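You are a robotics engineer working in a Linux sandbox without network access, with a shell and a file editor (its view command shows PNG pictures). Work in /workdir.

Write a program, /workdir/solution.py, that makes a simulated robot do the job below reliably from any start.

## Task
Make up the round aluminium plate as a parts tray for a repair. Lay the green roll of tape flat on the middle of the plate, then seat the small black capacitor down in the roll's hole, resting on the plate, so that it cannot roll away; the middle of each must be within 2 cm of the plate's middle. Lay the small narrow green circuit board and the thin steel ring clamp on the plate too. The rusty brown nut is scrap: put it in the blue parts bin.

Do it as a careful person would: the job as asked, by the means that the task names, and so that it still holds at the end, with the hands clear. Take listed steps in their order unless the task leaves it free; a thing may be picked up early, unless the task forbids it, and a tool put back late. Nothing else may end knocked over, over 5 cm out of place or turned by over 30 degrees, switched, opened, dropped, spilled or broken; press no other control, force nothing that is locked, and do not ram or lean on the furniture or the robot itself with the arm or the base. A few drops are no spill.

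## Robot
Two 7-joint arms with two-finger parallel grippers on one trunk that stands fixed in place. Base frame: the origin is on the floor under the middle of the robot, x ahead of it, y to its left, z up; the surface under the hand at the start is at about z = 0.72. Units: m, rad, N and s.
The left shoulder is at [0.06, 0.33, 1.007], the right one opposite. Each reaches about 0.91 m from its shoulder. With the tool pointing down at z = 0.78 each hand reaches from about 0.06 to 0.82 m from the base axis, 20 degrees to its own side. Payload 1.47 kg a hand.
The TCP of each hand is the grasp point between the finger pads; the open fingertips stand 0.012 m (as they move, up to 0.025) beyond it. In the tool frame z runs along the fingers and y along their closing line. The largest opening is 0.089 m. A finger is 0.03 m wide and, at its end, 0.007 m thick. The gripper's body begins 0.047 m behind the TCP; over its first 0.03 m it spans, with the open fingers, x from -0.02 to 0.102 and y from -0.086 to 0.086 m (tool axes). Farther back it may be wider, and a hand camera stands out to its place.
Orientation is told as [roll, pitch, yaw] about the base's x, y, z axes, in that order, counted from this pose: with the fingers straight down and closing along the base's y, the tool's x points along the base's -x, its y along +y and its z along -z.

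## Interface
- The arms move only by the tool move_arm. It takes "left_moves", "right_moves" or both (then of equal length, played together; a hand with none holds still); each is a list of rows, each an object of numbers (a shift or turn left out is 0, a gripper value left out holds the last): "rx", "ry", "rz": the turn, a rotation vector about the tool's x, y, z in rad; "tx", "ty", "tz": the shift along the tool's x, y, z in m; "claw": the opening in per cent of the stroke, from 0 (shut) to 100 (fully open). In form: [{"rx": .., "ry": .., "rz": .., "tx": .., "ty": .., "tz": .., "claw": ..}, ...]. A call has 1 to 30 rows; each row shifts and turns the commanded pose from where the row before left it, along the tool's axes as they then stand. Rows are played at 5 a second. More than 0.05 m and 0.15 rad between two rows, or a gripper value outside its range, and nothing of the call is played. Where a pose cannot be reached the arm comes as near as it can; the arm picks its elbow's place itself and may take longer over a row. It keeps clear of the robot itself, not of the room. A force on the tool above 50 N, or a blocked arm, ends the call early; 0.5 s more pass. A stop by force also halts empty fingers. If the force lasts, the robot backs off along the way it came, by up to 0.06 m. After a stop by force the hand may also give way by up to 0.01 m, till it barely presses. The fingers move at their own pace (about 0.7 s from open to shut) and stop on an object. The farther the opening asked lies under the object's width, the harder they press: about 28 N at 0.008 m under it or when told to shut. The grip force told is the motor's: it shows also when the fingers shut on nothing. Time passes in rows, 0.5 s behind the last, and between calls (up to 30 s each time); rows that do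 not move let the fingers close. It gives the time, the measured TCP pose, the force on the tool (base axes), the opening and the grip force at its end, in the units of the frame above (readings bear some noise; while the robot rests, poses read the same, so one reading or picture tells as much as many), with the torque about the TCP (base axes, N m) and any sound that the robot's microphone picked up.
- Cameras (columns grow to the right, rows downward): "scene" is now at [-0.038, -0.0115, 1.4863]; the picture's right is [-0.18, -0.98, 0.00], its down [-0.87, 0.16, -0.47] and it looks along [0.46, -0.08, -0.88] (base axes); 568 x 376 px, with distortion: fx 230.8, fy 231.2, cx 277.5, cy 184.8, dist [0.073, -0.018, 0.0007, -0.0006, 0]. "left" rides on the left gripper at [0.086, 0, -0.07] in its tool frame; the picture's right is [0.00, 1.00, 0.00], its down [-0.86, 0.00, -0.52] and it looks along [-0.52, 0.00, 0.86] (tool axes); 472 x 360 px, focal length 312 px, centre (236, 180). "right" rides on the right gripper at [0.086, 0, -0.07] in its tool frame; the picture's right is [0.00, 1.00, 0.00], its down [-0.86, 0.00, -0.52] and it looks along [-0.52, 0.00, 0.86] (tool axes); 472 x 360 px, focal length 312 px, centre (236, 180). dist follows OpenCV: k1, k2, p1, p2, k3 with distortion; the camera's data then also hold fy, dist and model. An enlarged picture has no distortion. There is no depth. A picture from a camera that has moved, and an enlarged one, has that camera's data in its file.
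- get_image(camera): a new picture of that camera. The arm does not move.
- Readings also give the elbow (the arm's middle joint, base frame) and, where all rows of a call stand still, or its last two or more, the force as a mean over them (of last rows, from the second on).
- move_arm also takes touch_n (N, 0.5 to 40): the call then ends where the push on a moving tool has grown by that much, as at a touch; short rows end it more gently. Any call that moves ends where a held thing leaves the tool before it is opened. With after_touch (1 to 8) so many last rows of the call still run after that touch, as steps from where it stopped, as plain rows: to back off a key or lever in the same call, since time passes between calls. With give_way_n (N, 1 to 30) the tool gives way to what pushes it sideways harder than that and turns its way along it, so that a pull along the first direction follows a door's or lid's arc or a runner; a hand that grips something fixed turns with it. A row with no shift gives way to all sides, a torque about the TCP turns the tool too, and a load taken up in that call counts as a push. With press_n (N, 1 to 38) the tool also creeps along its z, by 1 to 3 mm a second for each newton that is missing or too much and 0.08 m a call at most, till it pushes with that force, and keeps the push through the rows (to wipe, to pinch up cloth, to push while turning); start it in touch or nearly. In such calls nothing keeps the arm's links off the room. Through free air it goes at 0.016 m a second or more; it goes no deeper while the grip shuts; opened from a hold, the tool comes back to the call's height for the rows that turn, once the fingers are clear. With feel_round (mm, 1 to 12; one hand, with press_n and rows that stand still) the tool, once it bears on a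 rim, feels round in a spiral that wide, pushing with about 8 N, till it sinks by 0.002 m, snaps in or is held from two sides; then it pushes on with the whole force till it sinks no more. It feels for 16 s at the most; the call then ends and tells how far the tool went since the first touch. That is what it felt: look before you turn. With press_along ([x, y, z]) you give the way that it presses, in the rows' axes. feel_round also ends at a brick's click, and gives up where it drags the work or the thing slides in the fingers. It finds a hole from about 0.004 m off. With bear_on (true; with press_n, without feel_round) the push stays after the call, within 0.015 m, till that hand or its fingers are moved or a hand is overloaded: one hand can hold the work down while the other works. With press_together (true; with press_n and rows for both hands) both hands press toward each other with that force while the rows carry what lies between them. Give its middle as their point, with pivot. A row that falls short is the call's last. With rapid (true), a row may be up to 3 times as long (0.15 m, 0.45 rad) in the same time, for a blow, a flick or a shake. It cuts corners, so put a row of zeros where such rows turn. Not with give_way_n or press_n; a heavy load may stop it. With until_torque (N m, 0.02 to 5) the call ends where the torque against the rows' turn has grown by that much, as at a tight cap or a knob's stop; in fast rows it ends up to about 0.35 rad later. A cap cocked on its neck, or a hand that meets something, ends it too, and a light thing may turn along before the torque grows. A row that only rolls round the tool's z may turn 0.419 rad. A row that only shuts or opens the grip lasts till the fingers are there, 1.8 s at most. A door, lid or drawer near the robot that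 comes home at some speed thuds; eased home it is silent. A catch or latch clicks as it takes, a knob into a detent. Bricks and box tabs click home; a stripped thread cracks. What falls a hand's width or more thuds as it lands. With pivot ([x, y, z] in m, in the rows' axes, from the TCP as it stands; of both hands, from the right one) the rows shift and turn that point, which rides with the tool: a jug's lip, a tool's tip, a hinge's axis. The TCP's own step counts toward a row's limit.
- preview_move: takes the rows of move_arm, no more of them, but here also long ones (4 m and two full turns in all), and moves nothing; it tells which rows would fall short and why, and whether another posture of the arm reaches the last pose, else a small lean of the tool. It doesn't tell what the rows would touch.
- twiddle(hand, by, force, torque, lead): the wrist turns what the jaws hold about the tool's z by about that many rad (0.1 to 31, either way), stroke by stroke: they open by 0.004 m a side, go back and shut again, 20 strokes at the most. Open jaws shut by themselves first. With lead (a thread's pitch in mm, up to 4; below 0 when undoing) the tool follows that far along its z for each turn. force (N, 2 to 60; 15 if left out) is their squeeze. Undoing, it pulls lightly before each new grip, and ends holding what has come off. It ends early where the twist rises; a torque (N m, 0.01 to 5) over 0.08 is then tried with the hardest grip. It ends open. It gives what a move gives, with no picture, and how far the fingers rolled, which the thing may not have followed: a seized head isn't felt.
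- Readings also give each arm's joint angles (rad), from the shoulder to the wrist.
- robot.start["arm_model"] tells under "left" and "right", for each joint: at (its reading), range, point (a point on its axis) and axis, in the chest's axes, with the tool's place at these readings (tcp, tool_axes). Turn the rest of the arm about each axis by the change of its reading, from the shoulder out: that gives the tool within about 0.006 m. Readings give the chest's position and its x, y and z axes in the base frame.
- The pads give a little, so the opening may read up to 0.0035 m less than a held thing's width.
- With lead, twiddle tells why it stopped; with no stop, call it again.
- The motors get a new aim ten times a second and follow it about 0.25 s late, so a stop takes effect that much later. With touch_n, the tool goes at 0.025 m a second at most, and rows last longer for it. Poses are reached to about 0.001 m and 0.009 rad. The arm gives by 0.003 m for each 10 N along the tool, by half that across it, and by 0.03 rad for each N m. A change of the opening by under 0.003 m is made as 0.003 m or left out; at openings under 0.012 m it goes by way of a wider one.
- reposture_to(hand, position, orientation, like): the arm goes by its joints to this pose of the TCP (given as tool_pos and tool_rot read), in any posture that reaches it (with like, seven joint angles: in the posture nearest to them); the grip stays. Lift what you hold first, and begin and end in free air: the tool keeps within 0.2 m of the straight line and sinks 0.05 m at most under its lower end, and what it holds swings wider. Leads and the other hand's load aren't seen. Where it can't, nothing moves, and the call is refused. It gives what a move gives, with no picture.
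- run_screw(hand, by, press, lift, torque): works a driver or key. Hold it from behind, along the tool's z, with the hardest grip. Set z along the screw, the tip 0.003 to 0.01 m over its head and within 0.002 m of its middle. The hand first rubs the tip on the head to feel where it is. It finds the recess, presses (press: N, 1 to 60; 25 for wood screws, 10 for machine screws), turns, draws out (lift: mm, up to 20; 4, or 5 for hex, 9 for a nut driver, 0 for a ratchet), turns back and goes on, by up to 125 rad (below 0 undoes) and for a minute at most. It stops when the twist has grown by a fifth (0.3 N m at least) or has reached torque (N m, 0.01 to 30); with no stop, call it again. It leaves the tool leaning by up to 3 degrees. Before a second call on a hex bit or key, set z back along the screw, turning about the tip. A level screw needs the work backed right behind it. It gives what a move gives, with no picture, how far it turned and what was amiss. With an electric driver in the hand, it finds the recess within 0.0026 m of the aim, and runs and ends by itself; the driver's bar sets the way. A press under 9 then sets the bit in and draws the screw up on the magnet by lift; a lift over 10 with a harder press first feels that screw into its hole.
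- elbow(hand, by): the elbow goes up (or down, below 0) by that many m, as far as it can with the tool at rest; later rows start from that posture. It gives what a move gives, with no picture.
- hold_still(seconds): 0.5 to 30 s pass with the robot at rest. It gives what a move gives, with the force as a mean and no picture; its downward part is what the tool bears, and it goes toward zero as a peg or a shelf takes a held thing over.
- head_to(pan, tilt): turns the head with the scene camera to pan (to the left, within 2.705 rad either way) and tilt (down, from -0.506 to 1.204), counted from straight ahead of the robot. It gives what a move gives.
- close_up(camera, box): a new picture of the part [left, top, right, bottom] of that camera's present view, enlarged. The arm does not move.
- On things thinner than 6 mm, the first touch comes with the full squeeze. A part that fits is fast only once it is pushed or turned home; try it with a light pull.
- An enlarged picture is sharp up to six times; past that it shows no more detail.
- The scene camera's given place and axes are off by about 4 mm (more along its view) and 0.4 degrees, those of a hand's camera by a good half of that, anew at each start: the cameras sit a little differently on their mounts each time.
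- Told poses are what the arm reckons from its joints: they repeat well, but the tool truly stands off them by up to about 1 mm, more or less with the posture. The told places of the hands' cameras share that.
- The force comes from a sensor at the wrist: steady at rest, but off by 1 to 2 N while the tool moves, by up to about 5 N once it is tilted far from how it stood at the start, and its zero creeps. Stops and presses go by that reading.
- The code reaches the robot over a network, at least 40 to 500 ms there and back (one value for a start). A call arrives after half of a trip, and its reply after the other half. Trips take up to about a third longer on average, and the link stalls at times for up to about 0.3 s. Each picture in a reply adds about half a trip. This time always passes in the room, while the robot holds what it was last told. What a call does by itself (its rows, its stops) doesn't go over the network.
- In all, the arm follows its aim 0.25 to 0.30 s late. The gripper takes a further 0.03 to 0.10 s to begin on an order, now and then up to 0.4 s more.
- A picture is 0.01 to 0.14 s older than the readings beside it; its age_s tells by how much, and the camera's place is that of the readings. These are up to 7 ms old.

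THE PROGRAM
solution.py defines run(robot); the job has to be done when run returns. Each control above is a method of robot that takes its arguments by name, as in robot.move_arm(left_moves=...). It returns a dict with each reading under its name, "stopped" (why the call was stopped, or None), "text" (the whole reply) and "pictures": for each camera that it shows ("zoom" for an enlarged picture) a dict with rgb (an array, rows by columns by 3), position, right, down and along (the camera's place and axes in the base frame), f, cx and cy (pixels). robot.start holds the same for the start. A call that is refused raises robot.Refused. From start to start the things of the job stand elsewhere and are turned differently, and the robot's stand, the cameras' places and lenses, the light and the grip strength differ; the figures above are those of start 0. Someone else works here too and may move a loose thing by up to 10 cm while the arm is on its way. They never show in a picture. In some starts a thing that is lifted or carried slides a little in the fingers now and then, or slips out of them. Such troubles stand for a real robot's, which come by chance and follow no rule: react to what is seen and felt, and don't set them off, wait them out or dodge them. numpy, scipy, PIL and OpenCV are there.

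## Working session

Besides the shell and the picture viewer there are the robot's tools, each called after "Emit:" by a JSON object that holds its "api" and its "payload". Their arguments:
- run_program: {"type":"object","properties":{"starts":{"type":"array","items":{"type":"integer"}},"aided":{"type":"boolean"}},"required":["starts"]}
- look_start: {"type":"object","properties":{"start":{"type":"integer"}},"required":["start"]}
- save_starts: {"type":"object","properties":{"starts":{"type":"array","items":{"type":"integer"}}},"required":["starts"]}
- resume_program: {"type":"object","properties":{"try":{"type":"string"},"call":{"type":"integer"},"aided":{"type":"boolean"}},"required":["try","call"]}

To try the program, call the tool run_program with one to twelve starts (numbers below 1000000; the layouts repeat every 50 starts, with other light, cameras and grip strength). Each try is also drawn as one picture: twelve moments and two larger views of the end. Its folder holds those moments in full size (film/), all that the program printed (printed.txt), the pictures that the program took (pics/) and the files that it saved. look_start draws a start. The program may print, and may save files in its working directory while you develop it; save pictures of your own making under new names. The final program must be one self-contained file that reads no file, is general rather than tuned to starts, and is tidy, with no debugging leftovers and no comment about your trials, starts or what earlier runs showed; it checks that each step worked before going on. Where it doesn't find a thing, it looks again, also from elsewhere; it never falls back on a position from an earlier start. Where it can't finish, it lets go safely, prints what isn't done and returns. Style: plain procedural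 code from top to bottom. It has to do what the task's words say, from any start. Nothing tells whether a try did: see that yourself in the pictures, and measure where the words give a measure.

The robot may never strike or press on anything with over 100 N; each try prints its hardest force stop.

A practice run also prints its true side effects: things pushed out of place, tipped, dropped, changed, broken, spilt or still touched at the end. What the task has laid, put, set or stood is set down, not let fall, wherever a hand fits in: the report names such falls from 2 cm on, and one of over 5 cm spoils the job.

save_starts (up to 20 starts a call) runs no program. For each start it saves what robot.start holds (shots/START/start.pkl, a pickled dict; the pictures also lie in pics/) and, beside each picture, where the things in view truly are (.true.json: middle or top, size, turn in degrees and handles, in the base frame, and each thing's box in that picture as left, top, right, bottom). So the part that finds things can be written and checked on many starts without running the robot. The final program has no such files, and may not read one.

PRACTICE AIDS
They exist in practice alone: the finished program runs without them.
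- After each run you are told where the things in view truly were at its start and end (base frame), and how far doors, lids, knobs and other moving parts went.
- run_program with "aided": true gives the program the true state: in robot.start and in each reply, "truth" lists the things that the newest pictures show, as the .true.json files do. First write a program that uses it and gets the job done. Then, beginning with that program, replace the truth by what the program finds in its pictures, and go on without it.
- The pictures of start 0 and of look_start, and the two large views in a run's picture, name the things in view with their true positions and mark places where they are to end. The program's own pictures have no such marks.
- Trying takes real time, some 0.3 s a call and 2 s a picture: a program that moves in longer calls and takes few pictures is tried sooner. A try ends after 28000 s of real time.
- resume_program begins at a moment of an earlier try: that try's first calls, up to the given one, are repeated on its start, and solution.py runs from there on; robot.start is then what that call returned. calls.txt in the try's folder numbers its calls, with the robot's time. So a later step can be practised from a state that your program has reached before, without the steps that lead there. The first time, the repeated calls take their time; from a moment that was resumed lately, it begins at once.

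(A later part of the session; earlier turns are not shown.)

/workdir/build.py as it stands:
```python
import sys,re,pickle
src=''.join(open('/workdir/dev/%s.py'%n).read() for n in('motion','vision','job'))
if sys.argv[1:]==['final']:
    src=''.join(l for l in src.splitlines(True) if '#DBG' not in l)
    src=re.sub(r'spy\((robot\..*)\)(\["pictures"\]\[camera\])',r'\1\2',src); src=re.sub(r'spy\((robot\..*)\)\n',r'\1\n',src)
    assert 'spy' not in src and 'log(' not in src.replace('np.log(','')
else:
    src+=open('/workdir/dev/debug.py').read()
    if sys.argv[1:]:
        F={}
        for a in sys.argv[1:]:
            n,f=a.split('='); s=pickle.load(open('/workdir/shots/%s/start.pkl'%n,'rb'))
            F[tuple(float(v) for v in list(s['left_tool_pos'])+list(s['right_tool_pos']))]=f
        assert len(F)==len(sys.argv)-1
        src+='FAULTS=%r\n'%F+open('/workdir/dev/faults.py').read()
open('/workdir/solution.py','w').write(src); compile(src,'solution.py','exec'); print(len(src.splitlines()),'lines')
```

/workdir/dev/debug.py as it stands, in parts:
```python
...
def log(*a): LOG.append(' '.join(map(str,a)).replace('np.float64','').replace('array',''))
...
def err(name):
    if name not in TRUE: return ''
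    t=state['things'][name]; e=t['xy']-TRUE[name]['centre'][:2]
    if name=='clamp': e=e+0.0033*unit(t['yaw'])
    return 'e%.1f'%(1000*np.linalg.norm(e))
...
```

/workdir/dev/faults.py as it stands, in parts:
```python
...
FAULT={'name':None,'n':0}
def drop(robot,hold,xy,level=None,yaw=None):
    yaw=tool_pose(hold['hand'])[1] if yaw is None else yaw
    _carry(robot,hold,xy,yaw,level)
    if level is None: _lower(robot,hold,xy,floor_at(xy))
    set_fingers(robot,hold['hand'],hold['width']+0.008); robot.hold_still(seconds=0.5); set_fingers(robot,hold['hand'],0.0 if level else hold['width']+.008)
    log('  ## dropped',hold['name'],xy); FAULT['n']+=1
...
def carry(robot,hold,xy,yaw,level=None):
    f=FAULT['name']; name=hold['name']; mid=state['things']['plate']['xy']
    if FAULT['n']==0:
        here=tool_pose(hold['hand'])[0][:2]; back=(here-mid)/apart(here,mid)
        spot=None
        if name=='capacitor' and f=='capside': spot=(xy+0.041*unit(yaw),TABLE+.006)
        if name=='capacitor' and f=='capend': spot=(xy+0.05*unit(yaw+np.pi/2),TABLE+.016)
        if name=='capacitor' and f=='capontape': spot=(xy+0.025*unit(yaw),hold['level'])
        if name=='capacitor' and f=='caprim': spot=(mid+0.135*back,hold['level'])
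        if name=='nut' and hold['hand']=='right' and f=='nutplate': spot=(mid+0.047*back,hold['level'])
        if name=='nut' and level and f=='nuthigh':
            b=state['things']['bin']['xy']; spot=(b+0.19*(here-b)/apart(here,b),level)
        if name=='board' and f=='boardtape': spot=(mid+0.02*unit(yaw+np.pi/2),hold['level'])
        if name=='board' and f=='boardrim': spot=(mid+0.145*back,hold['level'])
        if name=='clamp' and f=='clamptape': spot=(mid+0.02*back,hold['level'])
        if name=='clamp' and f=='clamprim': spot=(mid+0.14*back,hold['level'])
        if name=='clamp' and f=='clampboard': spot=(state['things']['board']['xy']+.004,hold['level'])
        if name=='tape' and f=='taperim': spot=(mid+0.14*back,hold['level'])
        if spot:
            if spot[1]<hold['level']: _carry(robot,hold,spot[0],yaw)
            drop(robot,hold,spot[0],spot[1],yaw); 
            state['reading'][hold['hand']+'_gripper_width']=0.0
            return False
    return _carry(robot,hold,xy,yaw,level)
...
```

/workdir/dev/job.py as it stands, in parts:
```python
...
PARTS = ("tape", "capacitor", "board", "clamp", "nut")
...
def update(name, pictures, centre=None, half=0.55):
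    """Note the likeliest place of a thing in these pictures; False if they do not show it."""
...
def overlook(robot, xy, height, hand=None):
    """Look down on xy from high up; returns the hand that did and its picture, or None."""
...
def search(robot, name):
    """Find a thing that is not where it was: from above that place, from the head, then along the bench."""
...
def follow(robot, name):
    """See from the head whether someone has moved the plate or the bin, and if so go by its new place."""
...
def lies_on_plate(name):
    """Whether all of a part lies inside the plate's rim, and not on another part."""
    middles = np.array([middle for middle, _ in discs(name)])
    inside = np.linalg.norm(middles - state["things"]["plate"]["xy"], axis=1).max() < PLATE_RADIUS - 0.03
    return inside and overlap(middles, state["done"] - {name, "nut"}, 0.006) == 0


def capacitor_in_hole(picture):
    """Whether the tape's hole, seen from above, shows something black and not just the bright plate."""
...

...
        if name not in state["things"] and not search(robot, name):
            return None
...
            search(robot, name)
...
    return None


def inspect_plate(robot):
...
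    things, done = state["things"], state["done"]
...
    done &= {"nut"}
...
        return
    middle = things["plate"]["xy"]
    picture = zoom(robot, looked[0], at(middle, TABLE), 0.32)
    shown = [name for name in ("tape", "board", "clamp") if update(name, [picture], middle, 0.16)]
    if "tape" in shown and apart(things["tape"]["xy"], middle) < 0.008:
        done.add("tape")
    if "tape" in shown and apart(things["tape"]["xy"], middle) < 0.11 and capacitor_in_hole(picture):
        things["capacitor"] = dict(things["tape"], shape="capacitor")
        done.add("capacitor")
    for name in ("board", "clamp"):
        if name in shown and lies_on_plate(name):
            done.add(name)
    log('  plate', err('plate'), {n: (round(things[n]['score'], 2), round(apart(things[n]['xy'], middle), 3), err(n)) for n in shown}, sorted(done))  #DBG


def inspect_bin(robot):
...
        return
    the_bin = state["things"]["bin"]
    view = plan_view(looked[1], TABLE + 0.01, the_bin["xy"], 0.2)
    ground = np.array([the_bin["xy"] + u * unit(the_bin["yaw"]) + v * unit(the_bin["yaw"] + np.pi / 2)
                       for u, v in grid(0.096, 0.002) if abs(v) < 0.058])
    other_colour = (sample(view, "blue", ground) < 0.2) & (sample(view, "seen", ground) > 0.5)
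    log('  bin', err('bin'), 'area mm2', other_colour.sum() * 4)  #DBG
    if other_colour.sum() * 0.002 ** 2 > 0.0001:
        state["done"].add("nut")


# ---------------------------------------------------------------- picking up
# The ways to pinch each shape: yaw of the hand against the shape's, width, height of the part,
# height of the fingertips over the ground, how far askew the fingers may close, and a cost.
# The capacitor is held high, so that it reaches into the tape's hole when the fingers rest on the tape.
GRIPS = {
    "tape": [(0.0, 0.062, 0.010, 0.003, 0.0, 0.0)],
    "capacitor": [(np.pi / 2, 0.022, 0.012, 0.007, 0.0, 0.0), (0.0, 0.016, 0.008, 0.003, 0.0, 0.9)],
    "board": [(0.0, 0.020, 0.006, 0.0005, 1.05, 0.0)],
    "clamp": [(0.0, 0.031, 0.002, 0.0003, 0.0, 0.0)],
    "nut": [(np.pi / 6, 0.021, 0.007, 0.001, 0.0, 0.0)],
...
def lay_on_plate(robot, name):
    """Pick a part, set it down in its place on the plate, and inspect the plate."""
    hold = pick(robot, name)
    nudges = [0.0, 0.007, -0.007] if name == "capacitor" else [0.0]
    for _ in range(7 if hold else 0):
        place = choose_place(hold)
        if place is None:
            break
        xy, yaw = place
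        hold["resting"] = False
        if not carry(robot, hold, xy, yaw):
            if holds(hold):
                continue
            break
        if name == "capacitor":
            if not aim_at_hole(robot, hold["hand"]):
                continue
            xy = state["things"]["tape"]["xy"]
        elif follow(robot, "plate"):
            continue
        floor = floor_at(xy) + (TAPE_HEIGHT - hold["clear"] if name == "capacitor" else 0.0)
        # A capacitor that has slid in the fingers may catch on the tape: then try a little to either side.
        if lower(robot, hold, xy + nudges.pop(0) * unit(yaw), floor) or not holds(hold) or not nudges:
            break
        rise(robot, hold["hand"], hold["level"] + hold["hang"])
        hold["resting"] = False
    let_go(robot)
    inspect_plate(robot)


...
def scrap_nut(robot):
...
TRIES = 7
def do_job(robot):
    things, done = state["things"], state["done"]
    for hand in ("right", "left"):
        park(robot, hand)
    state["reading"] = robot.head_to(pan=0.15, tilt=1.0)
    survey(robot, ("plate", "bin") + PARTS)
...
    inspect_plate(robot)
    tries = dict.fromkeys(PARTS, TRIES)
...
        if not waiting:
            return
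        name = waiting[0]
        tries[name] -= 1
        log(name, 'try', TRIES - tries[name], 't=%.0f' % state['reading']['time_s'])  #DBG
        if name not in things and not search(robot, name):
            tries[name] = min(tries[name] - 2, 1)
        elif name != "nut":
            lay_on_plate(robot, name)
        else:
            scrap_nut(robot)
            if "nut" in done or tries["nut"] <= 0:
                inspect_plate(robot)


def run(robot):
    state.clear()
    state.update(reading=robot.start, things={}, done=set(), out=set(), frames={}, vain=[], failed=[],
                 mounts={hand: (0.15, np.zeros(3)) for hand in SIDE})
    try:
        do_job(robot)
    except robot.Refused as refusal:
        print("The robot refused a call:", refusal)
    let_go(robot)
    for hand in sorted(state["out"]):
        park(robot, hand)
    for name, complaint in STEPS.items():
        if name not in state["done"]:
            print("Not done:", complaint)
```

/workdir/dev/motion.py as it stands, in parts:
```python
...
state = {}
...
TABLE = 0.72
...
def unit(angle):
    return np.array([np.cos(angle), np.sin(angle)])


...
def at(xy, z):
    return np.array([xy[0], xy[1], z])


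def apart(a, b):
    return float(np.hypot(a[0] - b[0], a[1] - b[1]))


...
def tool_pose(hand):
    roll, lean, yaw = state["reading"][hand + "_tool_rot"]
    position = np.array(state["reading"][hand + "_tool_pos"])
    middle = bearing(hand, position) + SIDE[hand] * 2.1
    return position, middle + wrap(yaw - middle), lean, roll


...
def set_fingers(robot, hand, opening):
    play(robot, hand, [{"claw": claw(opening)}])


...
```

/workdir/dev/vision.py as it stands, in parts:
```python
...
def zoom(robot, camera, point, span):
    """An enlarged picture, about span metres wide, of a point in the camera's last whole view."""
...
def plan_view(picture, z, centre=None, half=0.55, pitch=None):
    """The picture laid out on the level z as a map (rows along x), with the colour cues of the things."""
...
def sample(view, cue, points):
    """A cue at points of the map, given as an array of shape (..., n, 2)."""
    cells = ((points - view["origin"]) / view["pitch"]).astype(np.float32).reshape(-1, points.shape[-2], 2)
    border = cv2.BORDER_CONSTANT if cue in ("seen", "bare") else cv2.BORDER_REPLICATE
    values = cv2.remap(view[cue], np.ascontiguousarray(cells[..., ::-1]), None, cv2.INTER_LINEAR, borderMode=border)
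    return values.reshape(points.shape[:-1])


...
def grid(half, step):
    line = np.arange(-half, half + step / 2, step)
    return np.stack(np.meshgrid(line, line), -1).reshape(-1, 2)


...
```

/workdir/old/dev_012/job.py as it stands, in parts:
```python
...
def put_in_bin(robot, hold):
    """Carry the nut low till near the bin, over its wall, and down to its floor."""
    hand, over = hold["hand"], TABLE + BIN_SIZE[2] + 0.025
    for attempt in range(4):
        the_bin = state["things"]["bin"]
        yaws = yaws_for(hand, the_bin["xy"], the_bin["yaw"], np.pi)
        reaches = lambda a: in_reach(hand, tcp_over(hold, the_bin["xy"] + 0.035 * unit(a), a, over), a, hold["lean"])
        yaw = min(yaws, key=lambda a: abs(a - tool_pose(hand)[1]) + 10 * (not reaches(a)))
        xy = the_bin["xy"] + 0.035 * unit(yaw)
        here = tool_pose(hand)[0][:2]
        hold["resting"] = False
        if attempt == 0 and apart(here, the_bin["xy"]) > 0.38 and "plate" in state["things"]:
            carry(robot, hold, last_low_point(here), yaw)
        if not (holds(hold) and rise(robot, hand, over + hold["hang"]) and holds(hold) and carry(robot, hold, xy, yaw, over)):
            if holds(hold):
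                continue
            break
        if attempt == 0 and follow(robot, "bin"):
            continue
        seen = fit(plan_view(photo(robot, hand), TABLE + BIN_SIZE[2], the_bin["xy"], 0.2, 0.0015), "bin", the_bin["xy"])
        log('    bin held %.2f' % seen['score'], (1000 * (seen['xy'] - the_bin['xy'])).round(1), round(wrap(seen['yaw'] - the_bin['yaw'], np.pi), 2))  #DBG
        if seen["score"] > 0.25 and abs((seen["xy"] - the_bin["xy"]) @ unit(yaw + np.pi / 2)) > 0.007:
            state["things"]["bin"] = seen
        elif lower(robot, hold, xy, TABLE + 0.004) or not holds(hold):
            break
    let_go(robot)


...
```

```bash
cd /workdir && python3 - <<'EOF'
p='/workdir/dev/job.py'; s=open(p).read()
a=s.index("def inspect_plate"); b=s.index("# ---------------------------------------------------------------- picking up")
s=s[:a]+'''def measure(robot, name):
    """Measure the plate or the bin from straight above; returns the hand that looked and its picture, or None."""
    for _ in range(4):
        if name not in state["things"] and not search(robot, name):
            return None
        expected = state["things"][name]["xy"]
        looked = overlook(robot, expected, 0.3) if name == "plate" else overlook(robot, expected, 0.36, "right")
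        if not (looked and update(name, [looked[1]], expected, 0.35)):
            search(robot, name)
        elif apart(state["things"][name]["xy"], expected) < 0.04:
            log('  measure', name, err(name))  #DBG
            return looked
    return None


def inspect_plate(robot):
    """See what lies on the plate, and note which steps hold."""
    things, done = state["things"], state["done"]
    looked = measure(robot, "plate")
    done &= {"nut"}
    if looked is None:
        return
    middle = things["plate"]["xy"]
    picture = zoom(robot, looked[0], at(middle, TABLE), 0.32)
    shown = [name for name in ("tape", "board", "clamp") if update(name, [picture], middle, 0.16)]
    if "tape" in shown and apart(things["tape"]["xy"], middle) < 0.008:
        done.add("tape")
    if "tape" in shown and apart(things["tape"]["xy"], middle) < 0.11 and capacitor_in_hole(picture):
        things["capacitor"] = dict(things["tape"], shape="capacitor")
        done.add("capacitor")
    for name in ("board", "clamp"):
        if name in shown and lies_on_plate(name):
            done.add(name)
    log('  plate', err('plate'), {n: (round(things[n]['score'], 2), round(apart(things[n]['xy'], middle), 3), err(n)) for n in shown}, sorted(done))  #DBG


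def inspect_bin(robot):
    """See whether the nut lies on the bin's blue floor."""
    looked = measure(robot, "bin")
    if looked is None:
        return
    the_bin = state["things"]["bin"]
    view = plan_view(looked[1], TABLE + 0.01, the_bin["xy"], 0.2)
    ground = np.array([the_bin["xy"] + u * unit(the_bin["yaw"]) + v * unit(the_bin["yaw"] + np.pi / 2)
                       for u, v in grid(0.096, 0.002) if abs(v) < 0.058])
    other_colour = (sample(view, "blue", ground) < 0.2) & (sample(view, "seen", ground) > 0.5)
    log('  bin', err('bin'), 'area mm2', other_colour.sum() * 4)  #DBG
    if other_colour.sum() * 0.002 ** 2 > 0.0001:
        state["done"].add("nut")


'''+s[b:]
a=s.index('    tries = dict.fromkeys(PARTS, TRIES)'); b=s.index("def run(robot)")
s=s[:a]+'''    measure(robot, "bin")
    inspect_plate(robot)
    tries = dict.fromkeys(PARTS, TRIES)
    while "plate" in things:
        possible = {"capacitor": "tape" in done, "nut": "bin" in things}
        waiting = [name for name in PARTS if name not in done and tries[name] > 0 and possible.get(name, True)]
        if not waiting:
            return
        name = waiting[0]
        tries[name] -= 1
        log(name, 'try', TRIES - tries[name], 't=%.0f' % state['reading']['time_s'])  #DBG
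        if name not in things and not search(robot, name):
            tries[name] = min(tries[name] - 2, 1)
        elif name != "nut":
            lay_on_plate(robot, name)
        else:
            scrap_nut(robot)
            if "nut" in done or tries["nut"] <= 0:
                inspect_plate(robot)


'''+s[b:]
s=s.replace(''' > 0.38 and "plate" in state["things"]:''',''' > 0.38:''')
open(p,'w').write(s)
EOF
grep -h "area mm2" runs/01*/log.txt | awk '{print $NF}' | sort -n | uniq -c | tr '\n' ';'; echo; grep -h "hole black" runs/01*/log.txt | awk '{print $NF}' | sort -n | uniq -c | awk '{printf "%s:%s ",$2,$1}'; sed -n '/^def grasps/,/^def lay_on_plate/p' dev/job.py | grep -v DBG
```

```text
     53 0;      1 160;      1 168;      1 172;      1 208;      1 212;      2 216;      1 224;      1 232;      1 236;      2 240;      3 244;      1 248;      4 252;      3 256;      3 260;      1 264;      3 268;      1 276;      2 280;      3 284;      2 288;      2 292;      1 304;      1 308;      1 320;      1 324;      2 328;
0.00:91 0.01:3 0.47:2 0.48:1 0.49:2 0.50:6 0.51:1 0.52:7 0.53:4 0.54:7 0.55:6 0.56:5 0.57:12 0.58:3 0.59:6 0.60:6 0.61:15 0.62:9 0.63:10 0.64:8 0.65:7 0.66:11 0.67:8 0.68:6 0.69:8 0.70:14 0.71:8 0.72:7 0.73:3 0.76:4 0.77:3 0.78:1 def grasps(name, hand):
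    """All the ways in which a hand could take a part where it lies, each with a cost."""
    part = state["things"][name]
    period = SHAPES[part["shape"]][1]
    others = [other for other in PARTS + ("plate",) if not overlap(part["xy"], [other], 0.006)]
    for turn, width, height, clear, most_skew, cost in GRIPS[part["shape"]]:
        square = part["yaw"] + turn
        for yaw in yaws_for(hand, part["xy"], square, np.pi / 24):
            skew = abs(wrap(yaw - square, period)) if period else 0.0
            lug = abs(np.sin(yaw - square)) if name == "clamp" else 0.0
            for shift in (0.0, 0.007, -0.007) if skew < most_skew + 0.01 else ():
                xy = part["xy"] + shift * unit(yaw)
                for lean in np.arange(0.0, 0.95, 0.05):
                    slope = max(np.tan(lean), 1e-3)
                    inset = min(FINGER_HALF, 0.5 * (height - clear) * (1 / slope - slope))
                    corner = axes(yaw, lean) @ [-FINGER_HALF, 0, tip_length(width)]
                    position = at(xy + inset * unit(yaw), part["floor"] + clear) - corner
                    if in_reach(hand, position, yaw, lean) and in_reach(hand, position + [0, 0, HOVER], yaw, lean):
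                        break
                else:
                    continue
                wrist = twist(hand, xy, yaw)
                across = width / np.cos(skew) + min(2 * FINGER_HALF, height * (1 / slope + slope)) * np.tan(skew)
                opening = across + 0.012 * lug + (0.02 if name == "tape" else 0.014)
                if opening > STROKE + 0.004 or (lean > 0.3 and wrist > 1.5 and (hand == "right" or wrist < 2.85)):
                    continue
                marks = finger_marks(xy, yaw, opening)
                clutter = (sample(part["view"], "seen", marks) - sample(part["view"], "bare", marks)).mean()
                failures = sum(apart(place, part["xy"]) < 0.01 and abs(wrap(yaw - tried, np.pi)) < 0.4 for place, tried in state["failed"])
                price = (cost + 2 * skew + 2 * lean + 0.1 * wrist + max(0.0, lug - 0.5) + 60 * abs(shift) + 1.5 * clutter
                         + 150 * overlap(marks, others, 0.003) + crowding(position, yaw, lean) + 0.5 * failures)
                yield {"name": name, "hand": hand, "position": position, "yaw": yaw, "lean": lean, "width": width,
                       "clear": clear, "opening": min(opening, STROKE), "cost": price}


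def choose_grasp(name, last=None):
    """The best grasp, with a liking for the last one chosen. Only the right hand reaches the bin."""
    liking = {"left": 5.0, "right": 0.0} if name == "nut" else {"left": 0.0, "right": 0.3}
    change = lambda g: 0.0 if last is None else 0.5 if g["hand"] != last["hand"] else 0.3 * min(1.5, abs(g["yaw"] - last["yaw"]))
    options = [grasp for hand in SIDE for grasp in grasps(name, hand)]
    if name == "nut" and any(g["hand"] == "left" and g["lean"] < 0.2 for g in options):
        options = [g for g in options if g["lean"] < (0.2 if g["hand"] == "left" else 0.01)]
    return min(options, key=lambda g: g["cost"] + liking[g["hand"]] + change(g), default=None)


def drift(robot, hand, part):
    """Look at a part again from close by; how far off it seems, or None if it no longer lies as it did."""
    new = fit(plan_view(photo(robot, hand), part["floor"], part["xy"], 0.07), part["shape"], part["xy"], part["floor"])
    period = SHAPES[part["shape"]][1]
    turned = abs(wrap(new["yaw"] - part["yaw"], period)) if period else 0.0
    return new["xy"] - part["xy"] if new["score"] > 0.25 and apart(new["xy"], part["xy"]) < 0.004 and turned < 0.3 else None


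def approach(robot, name):
    """Bring open fingers just over a part that is seen to lie still; returns the grasp, or None."""
    grasp, doubted = None, None
    for _ in range(8):
        if name not in state["things"] and not search(robot, name):
            return None
        hover = choose_grasp(name, grasp)
        if hover is None:
            state["vain"].append((name, state["things"][name]["xy"]))
            search(robot, name)
            continue
        hand, expected = hover["hand"], state["things"][name]["xy"]
        if not travel(robot, hand, hover["position"] + [0, 0, HOVER], hover["yaw"], hover["lean"]):
            state["failed"].append((expected, hover["yaw"]))
            continue
        if not update(name, [photo(robot, hand)], expected, 0.2):
            state["failed"].append((expected, hover["yaw"]))
            state["vain"].append((name, expected))
            if not search(robot, name):
                return None
            continue
        grasp = choose_grasp(name, hover)
        if not grasp or grasp["hand"] != hand or apart(grasp["position"], hover["position"]) > 0.03 or abs(grasp["yaw"] - hover["yaw"]) > 0.35:
            continue
        part = state["things"][name]
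        low = at(grasp["position"], part["floor"] + 0.027 + tip_depth(grasp["opening"], grasp["lean"]))
        if not move(robot, hand, low, grasp["yaw"], grasp["lean"], grasp["opening"]):
            continue
        # The close look can be fooled by reflections; a part seen twice in the same place from above lies still.
        shift = np.zeros(2) if doubted and apart(doubted["xy"], part["xy"]) < 0.002 else drift(robot, hand, part)
        if shift is not None:
            grasp["position"][:2] += shift / 2
            return dict(grasp, xy=part["xy"] + shift / 2)
        doubted = part
    return None


def holds(hold):
    return opening_of(hold["hand"]) > hold["width"] - 0.0065


def pick(robot, name):
    """Pinch a part and lift it a little; returns the hold, or None."""
    hold = approach(robot, name)
    if hold is None:
        return None
    hand, lean, part = hold["hand"], hold["lean"], state["things"][name]
    touch = feel_down(robot, hand, hold["position"], part["floor"] + tip_depth(hold["opening"], lean))
    floor = part["floor"] if touch is None else touch - tip_depth(opening_of(hand), lean)
    if floor < part["floor"] + (0.004 if part["floor"] == TABLE else 0.009):
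        move(robot, hand, at(hold["position"], floor + hold["clear"] + tip_depth(hold["width"], lean)))
        state["hold"] = hold
        set_fingers(robot, hand, hold["width"] - 0.009)
        position = tool_pose(hand)[0]
        hold["hang"] = position[2] - min(floor, part["floor"] + 0.001)
        hold["ahead"] = (hold["xy"] - position[:2]) @ unit(hold["yaw"])
        # Tape that is near the middle with the capacitor in it is barely lifted, so that it takes the capacitor along.
        slide = name == "tape" and "capacitor" in state["done"] and apart(part["xy"], state["things"]["plate"]["xy"]) < 0.05
        hold["level"] = floor + 0.004 if slide else max(TABLE + 0.033, floor + 0.02)
        if holds(hold) and opening_of(hand) < hold["width"] + 0.008:
            if move(robot, hand, at(position, hold["level"] + hold["hang"]), step=0.01) and holds(hold):
                return hold
        let_go(robot)
    state["failed"].append((part["xy"], hold["yaw"]))
    rise(robot, hand, TABLE + 0.1)
    return None


# ---------------------------------------------------------------- setting down
def tcp_over(hold, xy, yaw, level):
    """Where the TCP stands when the held part is over xy with its underside at this level."""
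    return at(xy - hold["ahead"] * unit(yaw), level + hold["hang"])


def carry(robot, hold, xy, yaw, level=None):
    goal = tcp_over(hold, xy, yaw, level or hold["level"])
    return move(robot, hold["hand"], goal, yaw, step=0.02 if hold["name"] == "capacitor" else 0.03) and holds(hold)


def lower(robot, hold, xy, floor):
    """Lower the held part onto xy; True if it came to rest at that height."""
    goal = tcp_over(hold, xy, tool_pose(hold["hand"])[1], floor)
    touch = feel_down(robot, hold["hand"], goal, goal[2])
    hold["resting"] = touch is not None
    return touch is not None and touch < goal[2] + 0.0045 and holds(hold)


def let_go(robot):
    """Open the fingers, first setting down what they still hold in the air, and draw the hand up."""
    hold = state.pop("hold", None)
    if hold is None:
        return
    hand, name = hold["hand"], hold["name"]
    position, yaw, _, _ = tool_pose(hand)
    xy = position[:2] + hold.get("ahead", 0.0) * unit(yaw)
    if holds(hold) and "hang" in hold and not hold.get("resting"):
        lower(robot, hold, xy, floor_at(xy))
    set_fingers(robot, hand, max(hold["width"], opening_of(hand)) + (0.016 if name == "tape" else 0.009))
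    rise(robot, hand, tool_pose(hand)[0][2] + 0.02, step=0.007)
    rise(robot, hand, TABLE + (0.19 if passes_bin(position, position) else 0.1))
    state["things"][name] = dict(state["things"][name], xy=xy, floor=floor_at(xy))


def choose_place(hold):
    """Where on the plate the held part goes, and the hand's yaw there; None if out of reach."""
    name, hand, things = hold["name"], hold["hand"], state["things"]
    middle, (here, yaw_now, _, _) = things["plate"]["xy"], tool_pose(hand)
    others = [other for other in PARTS if other != name]
    places = []
    for yaw in yaws_for(hand, middle, yaw_now, np.pi / 12):
        if name in ("tape", "capacitor"):
            spots = [middle if name == "tape" else things["tape"]["xy"]]
        else:
            out = 0.07 * unit(yaw + np.pi / 2) if name == "board" else 0.068 * unit(yaw)
            spots = [middle + out, middle - out]
        for xy in spots:
            position = tcp_over(hold, xy, yaw, floor_at(xy))
            if not all(in_reach(hand, position + [0, 0, up], yaw, hold["lean"]) for up in (0.0, 0.06)):
                continue
            cost = 0.2 * abs(yaw - yaw_now) + crowding(position, yaw, hold["lean"])
            if name != "capacitor":
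                cost += 50 * overlap(finger_marks(xy, yaw, hold["width"] + 0.012), others, 0.006)
            if name in ("board", "clamp"):
                body = xy + np.outer(np.linspace(-1, 1, 5) * (0.035 if name == "board" else 0.012), unit(yaw))
                cost += 100 * overlap(body, others, 0.022) + 8 * overlap(np.linspace(here[:2], xy, 30), ["tape"], 0.02)
            places.append((cost, xy, yaw))
    return min(places, key=lambda place: place[0])[1:] if places else None


def aim_at_hole(robot, hand):
    """With the capacitor over the tape, see where the tape truly is; True if it is right below."""
    old = state["things"]["tape"]["xy"]
    picture = photo(robot, hand)
    if not update("tape", [picture], old, 0.1):
        update("tape", [zoom(robot, "scene", at(old, TABLE), 0.45)], old, 0.16)
        return False
    return apart(state["things"]["tape"]["xy"], old) < 0.004


def lay_on_plate(robot, name):
```

```bash
cd /workdir && python3 - <<'EOF'
p='/workdir/dev/job.py'; s=open(p).read()
s=s.replace("    for _ in range(7 if hold else 0):\n","    for attempt in range(7 if hold else 0):\n")
s=s.replace('''        elif follow(robot, "plate"):''','''        elif attempt == 0 and follow(robot, "plate"):''')
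open(p,'w').write(s)
p='/workdir/dev/faults.py'; s=open(p).read()
s=s.replace('''    if FAULT['n']==0:
        here=''','''    if f.startswith('rand') and name not in FAULT.setdefault('had',set()) and not (name=='nut' and hold['hand']=='left'):
        FAULT['had'].add(name); rng=FAULT.setdefault('rng',np.random.default_rng(int(f[4:])))
        here=tool_pose(hold['hand'])[0][:2]; yaw0=tool_pose(hold['hand'])[1]
        shares=[u for u in np.linspace(0,1,101) if 0.02<apart(here+u*(xy-here),mid)<0.175]
        if shares:
            u=rng.choice(shares); log('  ## r',round(apart(here+u*(xy-here),mid),3))
            drop(robot,hold,here+u*(xy-here),level or hold['level'],yaw0+u*(yaw-yaw0))
            state['reading'][hold['hand']+'_gripper_width']=0.0
            return False
    if FAULT['n']==0:
        here=''')
s=s.replace("set_fingers(robot,hold['hand'],0.0 if level else hold['width']+.008)","None")
open(p,'w').write(s)
EOF
python3 build.py 24=taperim 28=rand1 29=rand2 30=rand3 32=rand4 34=rand5 0=rand6 3=rand7 6=rand8 7=rand9 8=rand10 21=offtape
```

```text
1141 lines
```

Emit:
{"api": "run_program", "payload": {"starts": [24,28,29,30,32,34,0,3,6,7,8,21], "aided": true}}

```text
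start 24: the program ran to its end; ended at 293 s after 170 calls; force stops 0; side effects: none; picture: runs/014_start24/film.png
truly, at the start (base frame, m): insulating tape middle [0.496, 0.338, 0.729], turned -21.0 degrees; aluminium plate middle [0.41, -0.02, 0.729], turned -90.0 degrees; small black capacitor middle [0.599, 0.214, 0.728], turned -99.0 degrees; green circuit board middle [0.711, 0.084, 0.723], turned 161.0 degrees; steel neck clamp middle [0.41, 0.386, 0.722], turned -51.0 degrees; rusty nut middle [0.676, 0.176, 0.726], turned -137.0 degrees; salvage bin middle [0.445, -0.339, 0.782], turned 134.0 degrees
truly, at the end (base frame, m): insulating tape middle [0.409, -0.031, 0.731], turned -30.0 degrees; aluminium plate middle [0.408, -0.029, 0.729], turned -90.0 degrees; small black capacitor middle [0.408, -0.03, 0.73], turned -100.0 degrees; green circuit board middle [0.435, 0.037, 0.725], turned 160.0 degrees; steel neck clamp middle [0.354, 0.012, 0.724], turned -6.0 degrees; rusty nut middle [0.419, -0.362, 0.73], turned 104.0 degrees; salvage bin middle [0.445, -0.339, 0.783], turned 134.0 degrees
truly, parts that move: pliers handle turns from 0 (shut) to 32 (open) degrees: 0.1 at the start, 0.1 to 0.1 on the way, 0.1 at the end

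start 28: the program ran to its end; ended at 339 s after 195 calls; force stops 0; side effects: green circuit board was let fall 3 cm into its place; steel neck clamp was let fall 3 cm into its place; picture: runs/014_start28/film.png
truly, at the start (base frame, m): insulating tape middle [0.291, 0.26, 0.729], turned -149.0 degrees; aluminium plate middle [0.41, -0.07, 0.729], turned -90.0 degrees; small black capacitor middle [0.471, 0.299, 0.728], turned -168.0 degrees; green circuit board middle [0.681, 0.016, 0.723], turned 49.0 degrees; steel neck clamp middle [0.399, 0.119, 0.722], turned -99.0 degrees; rusty nut middle [0.699, 0.123, 0.726], turned -147.0 degrees; salvage bin middle [0.474, -0.388, 0.782], turned 135.0 degrees
truly, at the end (base frame, m): insulating tape middle [0.405, -0.069, 0.731], turned -148.0 degrees; aluminium plate middle [0.412, -0.068, 0.729], turned -89.0 degrees; small black capacitor middle [0.404, -0.07, 0.73], turned 130.0 degrees; green circuit board middle [0.406, -0.021, 0.725], turned 16.0 degrees; steel neck clamp middle [0.475, -0.041, 0.724], turned -142.0 degrees; rusty nut middle [0.448, -0.41, 0.734], turned 45.0 degrees; salvage bin middle [0.474, -0.388, 0.783], turned 135.0 degrees
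truly, parts that move: pliers handle turns from 0 (shut) to 32 (open) degrees: 0.1 at the start, 0.1 to 0.1 on the way, 0.1 at the end

start 29: the program ran to its end; ended at 497 s after 357 calls; force stops 3, the hardest at 68 N; side effects: metal plate was pushed out of place; picture: runs/014_start29/film.png
truly, at the start (base frame, m): insulating tape middle [0.317, 0.432, 0.729], turned -98.0 degrees; aluminium plate middle [0.41, 0.03, 0.729], turned -90.0 degrees; small black capacitor middle [0.408, 0.305, 0.728], turned 172.0 degrees; green circuit board middle [0.654, 0.083, 0.723], turned 144.0 degrees; steel neck clamp middle [0.42, 0.392, 0.722], turned 15.0 degrees; rusty nut middle [0.439, 0.494, 0.726], turned -7.0 degrees; salvage bin middle [0.433, -0.286, 0.782], turned 154.0 degrees
truly, at the end (base frame, m): insulating tape middle [0.306, -0.003, 0.731], turned -73.0 degrees; aluminium plate middle [0.305, -0.002, 0.729], turned -75.0 degrees; small black capacitor middle [0.234, -0.08, 0.733], turned -110.0 degrees; green circuit board middle [0.308, 0.067, 0.725], turned -177.0 degrees; steel neck clamp middle [0.298, 0.109, 0.729], turned 19.0 degrees; rusty nut middle [0.421, -0.319, 0.73], turned -58.0 degrees; salvage bin middle [0.433, -0.286, 0.783], turned 154.0 degrees
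truly, parts that move: pliers handle turns from 0 (shut) to 32 (open) degrees: 0.1 at the start, 0.1 to 0.1 on the way, 0.1 at the end
Not done: the capacitor is not in the tape's hole

start 30: the program ran to its end; ended at 542 s after 352 calls; force stops 0; side effects: green circuit board was let fall 3 cm into its place; picture: runs/014_start30/film.png
truly, at the start (base frame, m): insulating tape middle [0.442, 0.28, 0.729], turned -13.0 degrees; aluminium plate middle [0.399, -0.043, 0.729], turned 88.0 degrees; small black capacitor middle [0.318, 0.423, 0.728], turned -162.0 degrees; green circuit board middle [0.661, 0.124, 0.723], turned 85.0 degrees; steel neck clamp middle [0.743, 0.103, 0.722], turned 130.0 degrees; rusty nut middle [0.54, 0.482, 0.726], turned -23.0 degrees; salvage bin middle [0.456, -0.323, 0.782], turned 104.0 degrees
truly, at the end (base frame, m): insulating tape middle [0.399, -0.035, 0.731], turned -15.0 degrees; aluminium plate middle [0.401, -0.035, 0.729], turned 82.0 degrees; small black capacitor middle [0.401, -0.036, 0.733], turned -42.0 degrees; green circuit board middle [0.551, 0.018, 0.723], turned 107.0 degrees; rusty nut middle [0.421, -0.331, 0.73], turned 135.0 degrees; salvage bin middle [0.456, -0.323, 0.783], turned 104.0 degrees
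truly, parts that move: television channel up key slides from 0 (shut) to 2 (open) mm: -0 at the start, -0 to -0 on the way, -0 at the end; television channel down key slides from 0 (shut) to 2 (open) mm: -0 at the start, -0 to -0 on the way, -0 at the end; television volume up key slides from 0 (shut) to 2 (open) mm: -0 at the start, -0 to -0 on the way, -0 at the end; television volume down key slides from 0 (shut) to 2 (open) mm: -0 at the start, -0 to -0 on the way, -0 at the end; television power key slides from 0 (shut) to 2 (open) mm: -0 at the start, -0 to -0 on the way, -0 at the end; pliers handle turns from 0 (shut) to 32 (open) degrees: 0.1 at the start, 0.1 to 0.1 on the way, 0.1 at the end; television menu key slides from 0 (shut) to 2 (open) mm: -0 at the start, -0 to -0 on the way, -0 at the end
Not done: the circuit board is not on the plate
Not done: the ring clamp is not on the plate

start 32: the program ran to its end; ended at 444 s after 262 calls; force stops 0; side effects: green circuit board was let fall 2 cm into its place; steel neck clamp was let fall 2 cm into its place; picture: runs/014_start32/film.png
truly, at the start (base frame, m): insulating tape middle [0.331, 0.385, 0.729], turned -7.0 degrees; aluminium plate middle [0.339, -0.036, 0.729], turned -85.0 degrees; small black capacitor middle [0.57, 0.212, 0.728], turned 132.0 degrees; green circuit board middle [0.685, 0.163, 0.723], turned 57.0 degrees; steel neck clamp middle [0.518, 0.406, 0.722], turned -155.0 degrees; rusty nut middle [0.59, 0.121, 0.726], turned -34.0 degrees; salvage bin middle [0.49, -0.312, 0.782], turned 90.0 degrees
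truly, at the end (base frame, m): insulating tape middle [0.339, -0.034, 0.731], turned -7.0 degrees; aluminium plate middle [0.337, -0.034, 0.729], turned -87.0 degrees; small black capacitor middle [0.343, -0.03, 0.73], turned 127.0 degrees; green circuit board middle [0.302, 0.015, 0.725], turned 59.0 degrees; steel neck clamp middle [0.413, 0.05, 0.73], turned -157.0 degrees; rusty nut middle [0.452, -0.312, 0.73], turned 60.0 degrees; salvage bin middle [0.49, -0.312, 0.783], turned 90.0 degrees
truly, parts that move: pliers handle turns from 0 (shut) to 32 (open) degrees: 0.1 at the start, 0.1 to 0.1 on the way, 0.1 at the end
Not done: the ring clamp is not on the plate

start 34: the program ran to its end; ended at 385 s after 207 calls; force stops 0; side effects: steel neck clamp was let fall 2 cm into its place; picture: runs/014_start34/film.png
truly, at the start (base frame, m): insulating tape middle [0.319, 0.428, 0.729], turned -11.0 degrees; aluminium plate middle [0.41, -0.02, 0.729], turned -90.0 degrees; small black capacitor middle [0.231, 0.195, 0.728], turned -166.0 degrees; green circuit board middle [0.651, 0.156, 0.723], turned -89.0 degrees; steel neck clamp middle [0.343, 0.305, 0.722], turned 68.0 degrees; rusty nut middle [0.28, 0.362, 0.726], turned -138.0 degrees; salvage bin middle [0.354, -0.337, 0.782], turned 129.0 degrees
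truly, at the end (base frame, m): insulating tape middle [0.41, -0.024, 0.731], turned -7.0 degrees; aluminium plate middle [0.41, -0.02, 0.729], turned -90.0 degrees; small black capacitor middle [0.409, -0.024, 0.73], turned -171.0 degrees; green circuit board middle [0.478, -0.025, 0.725], turned -94.0 degrees; steel neck clamp middle [0.353, -0.028, 0.724], turned 73.0 degrees; rusty nut middle [0.326, -0.358, 0.73], turned 40.0 degrees; salvage bin middle [0.354, -0.337, 0.783], turned 129.0 degrees
truly, parts that move: pliers handle turns from 0 (shut) to 32 (open) degrees: 0.1 at the start, 0.1 to 0.1 on the way, 0.1 at the end

start 0: the program ran to its end; ended at 416 s after 213 calls; force stops 0; side effects: tape doesn't lie flat; insulating tape was let fall 3 cm into its place; green circuit board was let fall 2 cm into its place; steel neck clamp was let fall 2 cm into its place; picture: runs/014_start0/film.png
truly, at the start (base frame, m): insulating tape middle [0.279, 0.39, 0.729], turned -156.0 degrees; aluminium plate middle [0.41, -0.02, 0.729], turned -90.0 degrees; small black capacitor middle [0.613, 0.186, 0.728], turned -14.0 degrees; green circuit board middle [0.491, 0.189, 0.723], turned -68.0 degrees; steel neck clamp middle [0.649, 0.029, 0.722], turned 67.0 degrees; rusty nut middle [0.476, 0.372, 0.726], turned -18.0 degrees; salvage bin middle [0.488, -0.319, 0.782], turned 177.0 degrees
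truly, at the end (base frame, m): insulating tape middle [0.374, 0.078, 0.737], turned -156.0 degrees; aluminium plate middle [0.408, -0.016, 0.729], turned -90.0 degrees; small black capacitor middle [0.613, 0.186, 0.728], turned -14.0 degrees; green circuit board middle [0.465, 0.05, 0.727], turned -47.0 degrees; steel neck clamp middle [0.462, -0.027, 0.724], turned 71.0 degrees; rusty nut middle [0.487, -0.355, 0.73], turned -155.0 degrees; salvage bin middle [0.488, -0.319, 0.783], turned 177.0 degrees
truly, parts that move: pliers handle turns from 0 (shut) to 32 (open) degrees: 0.1 at the start, 0.1 to 0.1 on the way, 0.1 at the end
Not done: the tape is not on the middle of the plate
Not done: the capacitor is not in the tape's hole

start 3: the program ran to its end; ended at 370 s after 198 calls; force stops 0; side effects: green circuit board was let fall 3 cm into its place; steel neck clamp was let fall 3 cm into its place; picture: runs/014_start3/film.png
truly, at the start (base frame, m): insulating tape middle [0.451, 0.237, 0.729], turned 92.0 degrees; aluminium plate middle [0.48, -0.064, 0.729], turned 86.0 degrees; small black capacitor middle [0.298, 0.159, 0.728], turned 27.0 degrees; green circuit board middle [0.766, 0.049, 0.723], turned -69.0 degrees; steel neck clamp middle [0.569, 0.22, 0.722], turned -103.0 degrees; rusty nut middle [0.423, 0.373, 0.726], turned 88.0 degrees; salvage bin middle [0.43, -0.398, 0.782], turned -165.0 degrees
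truly, at the end (base frame, m): insulating tape middle [0.48, -0.065, 0.731], turned 91.0 degrees; aluminium plate middle [0.48, -0.064, 0.729], turned 86.0 degrees; small black capacitor middle [0.483, -0.065, 0.73], turned 23.0 degrees; green circuit board middle [0.571, -0.034, 0.727], turned -70.0 degrees; steel neck clamp middle [0.499, 0.012, 0.724], turned -66.0 degrees; rusty nut middle [0.437, -0.43, 0.73], turned -14.0 degrees; salvage bin middle [0.43, -0.398, 0.783], turned -165.0 degrees
truly, parts that move: pliers handle turns from 0 (shut) to 32 (open) degrees: 0.1 at the start, 0.1 to 0.1 on the way, 0.1 at the end

start 6: the program ran to its end; ended at 329 s after 210 calls; force stops 0; side effects: none; picture: runs/014_start6/film.png
truly, at the start (base frame, m): insulating tape middle [0.35, 0.275, 0.729], turned -167.0 degrees; aluminium plate middle [0.41, -0.02, 0.729], turned -90.0 degrees; small black capacitor middle [0.248, 0.169, 0.728], turned -64.0 degrees; green circuit board middle [0.623, 0.108, 0.723], turned -148.0 degrees; steel neck clamp middle [0.594, 0.178, 0.722], turned -126.0 degrees; rusty nut middle [0.47, 0.368, 0.726], turned 42.0 degrees; salvage bin middle [0.358, -0.32, 0.782], turned 9.0 degrees; television front frame middle [0.717, 0.499, 0.884], turned -71.0 degrees; purple toothbrush middle [0.727, 0.275, 0.728], turned 24.0 degrees
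truly, at the end (base frame, m): insulating tape middle [0.411, -0.021, 0.731], turned -165.0 degrees; aluminium plate middle [0.41, -0.02, 0.729], turned -90.0 degrees; small black capacitor middle [0.411, -0.021, 0.73], turned -70.0 degrees; green circuit board middle [0.356, 0.024, 0.725], turned -132.0 degrees; steel neck clamp middle [0.471, 0.018, 0.724], turned -125.0 degrees; rusty nut middle [0.363, -0.355, 0.734], turned -81.0 degrees; salvage bin middle [0.358, -0.32, 0.783], turned 9.0 degrees
truly, parts that move: pliers handle turns from 0 (shut) to 32 (open) degrees: 0.1 at the start, 0.1 to 0.1 on the way, 0.1 at the end

start 7: the program ran to its end; ended at 417 s after 259 calls; force stops 0; side effects: green circuit board was let fall 3 cm into its place; picture: runs/014_start7/film.png
truly, at the start (base frame, m): insulating tape middle [0.316, 0.352, 0.729], turned 33.0 degrees; aluminium plate middle [0.46, 0.03, 0.729], turned -90.0 degrees; small black capacitor middle [0.594, 0.35, 0.728], turned -67.0 degrees; green circuit board middle [0.691, 0.234, 0.723], turned 28.0 degrees; steel neck clamp middle [0.443, 0.336, 0.722], turned 141.0 degrees; rusty nut middle [0.404, 0.456, 0.726], turned 178.0 degrees; salvage bin middle [0.558, -0.28, 0.782], turned 92.0 degrees
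truly, at the end (base frame, m): insulating tape middle [0.466, 0.023, 0.731], turned 36.0 degrees; aluminium plate middle [0.467, 0.023, 0.729], turned -86.0 degrees; small black capacitor middle [0.464, 0.018, 0.73], turned 164.0 degrees; green circuit board middle [0.439, 0.087, 0.725], turned 30.0 degrees; steel neck clamp middle [0.505, 0.126, 0.729], turned 171.0 degrees; rusty nut middle [0.525, -0.281, 0.73], turned 2.0 degrees; salvage bin middle [0.558, -0.28, 0.783], turned 92.0 degrees
truly, parts that move: pliers handle turns from 0 (shut) to 32 (open) degrees: 0.1 at the start, 0.1 to 0.1 on the way, 0.1 at the end

start 8: the program ran to its end; ended at 433 s after 287 calls; force stops 0; side effects: none; picture: runs/014_start8/film.png
truly, at the start (base frame, m): insulating tape middle [0.349, 0.233, 0.729], turned -10.0 degrees; aluminium plate middle [0.41, -0.07, 0.729], turned -90.0 degrees; small black capacitor middle [0.487, 0.277, 0.728], turned 32.0 degrees; green circuit board middle [0.735, 0.034, 0.723], turned -54.0 degrees; steel neck clamp middle [0.567, 0.182, 0.722], turned -5.0 degrees; rusty nut middle [0.311, 0.312, 0.726], turned 63.0 degrees; salvage bin middle [0.344, -0.334, 0.782], turned 77.0 degrees
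truly, at the end (base frame, m): insulating tape middle [0.41, -0.069, 0.731], turned -12.0 degrees; aluminium plate middle [0.41, -0.07, 0.729], turned -90.0 degrees; small black capacitor middle [0.413, -0.068, 0.73], turned 28.0 degrees; green circuit board middle [0.57, 0.006, 0.723], turned -51.0 degrees; steel neck clamp middle [0.443, -0.008, 0.724], turned -36.0 degrees; rusty nut middle [0.309, -0.326, 0.73], turned 47.0 degrees; salvage bin middle [0.344, -0.334, 0.783], turned 77.0 degrees
truly, parts that move: pliers handle turns from 0 (shut) to 32 (open) degrees: 0.1 at the start, 0.1 to 0.1 on the way, 0.1 at the end; television channel up key slides from 0 (shut) to 2 (open) mm: -0 at the start, -0 to -0 on the way, -0 at the end; television channel down key slides from 0 (shut) to 2 (open) mm: -0 at the start, -0 to -0 on the way, -0 at the end; television volume up key slides from 0 (shut) to 2 (open) mm: -0 at the start, -0 to -0 on the way, -0 at the end; television volume down key slides from 0 (shut) to 2 (open) mm: -0 at the start, -0 to -0 on the way, -0 at the end; television menu key slides from 0 (shut) to 2 (open) mm: -0 at the start, -0 to -0 on the way, -0 at the end; television power key slides from 0 (shut) to 2 (open) mm: -0 at the start, -0 to -0 on the way, -0 at the end
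Not done: the circuit board is not on the plate

start 21: the program ran to its end; ended at 266 s after 169 calls; force stops 0; side effects: none; picture: runs/014_start21/film.png
truly, at the start (base frame, m): insulating tape middle [0.373, 0.305, 0.729], turned 166.0 degrees; aluminium plate middle [0.46, -0.02, 0.729], turned -90.0 degrees; small black capacitor middle [0.304, 0.178, 0.728], turned 64.0 degrees; green circuit board middle [0.735, 0.12, 0.723], turned -11.0 degrees; steel neck clamp middle [0.545, 0.211, 0.722], turned -163.0 degrees; rusty nut middle [0.395, 0.446, 0.726], turned -110.0 degrees; salvage bin middle [0.536, -0.297, 0.782], turned -104.0 degrees
truly, at the end (base frame, m): insulating tape middle [0.462, -0.021, 0.731], turned 166.0 degrees; aluminium plate middle [0.46, -0.02, 0.729], turned -90.0 degrees; small black capacitor middle [0.463, -0.018, 0.73], turned 60.0 degrees; green circuit board middle [0.471, 0.049, 0.725], turned -11.0 degrees; steel neck clamp middle [0.53, -0.01, 0.724], turned -164.0 degrees; rusty nut middle [0.571, -0.306, 0.73], turned -133.0 degrees; salvage bin middle [0.536, -0.297, 0.783], turned -104.0 degrees
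truly, parts that move: pliers handle turns from 0 (shut) to 32 (open) degrees: 0.1 at the start, 0.1 to 0.1 on the way, 0.1 at the end
```

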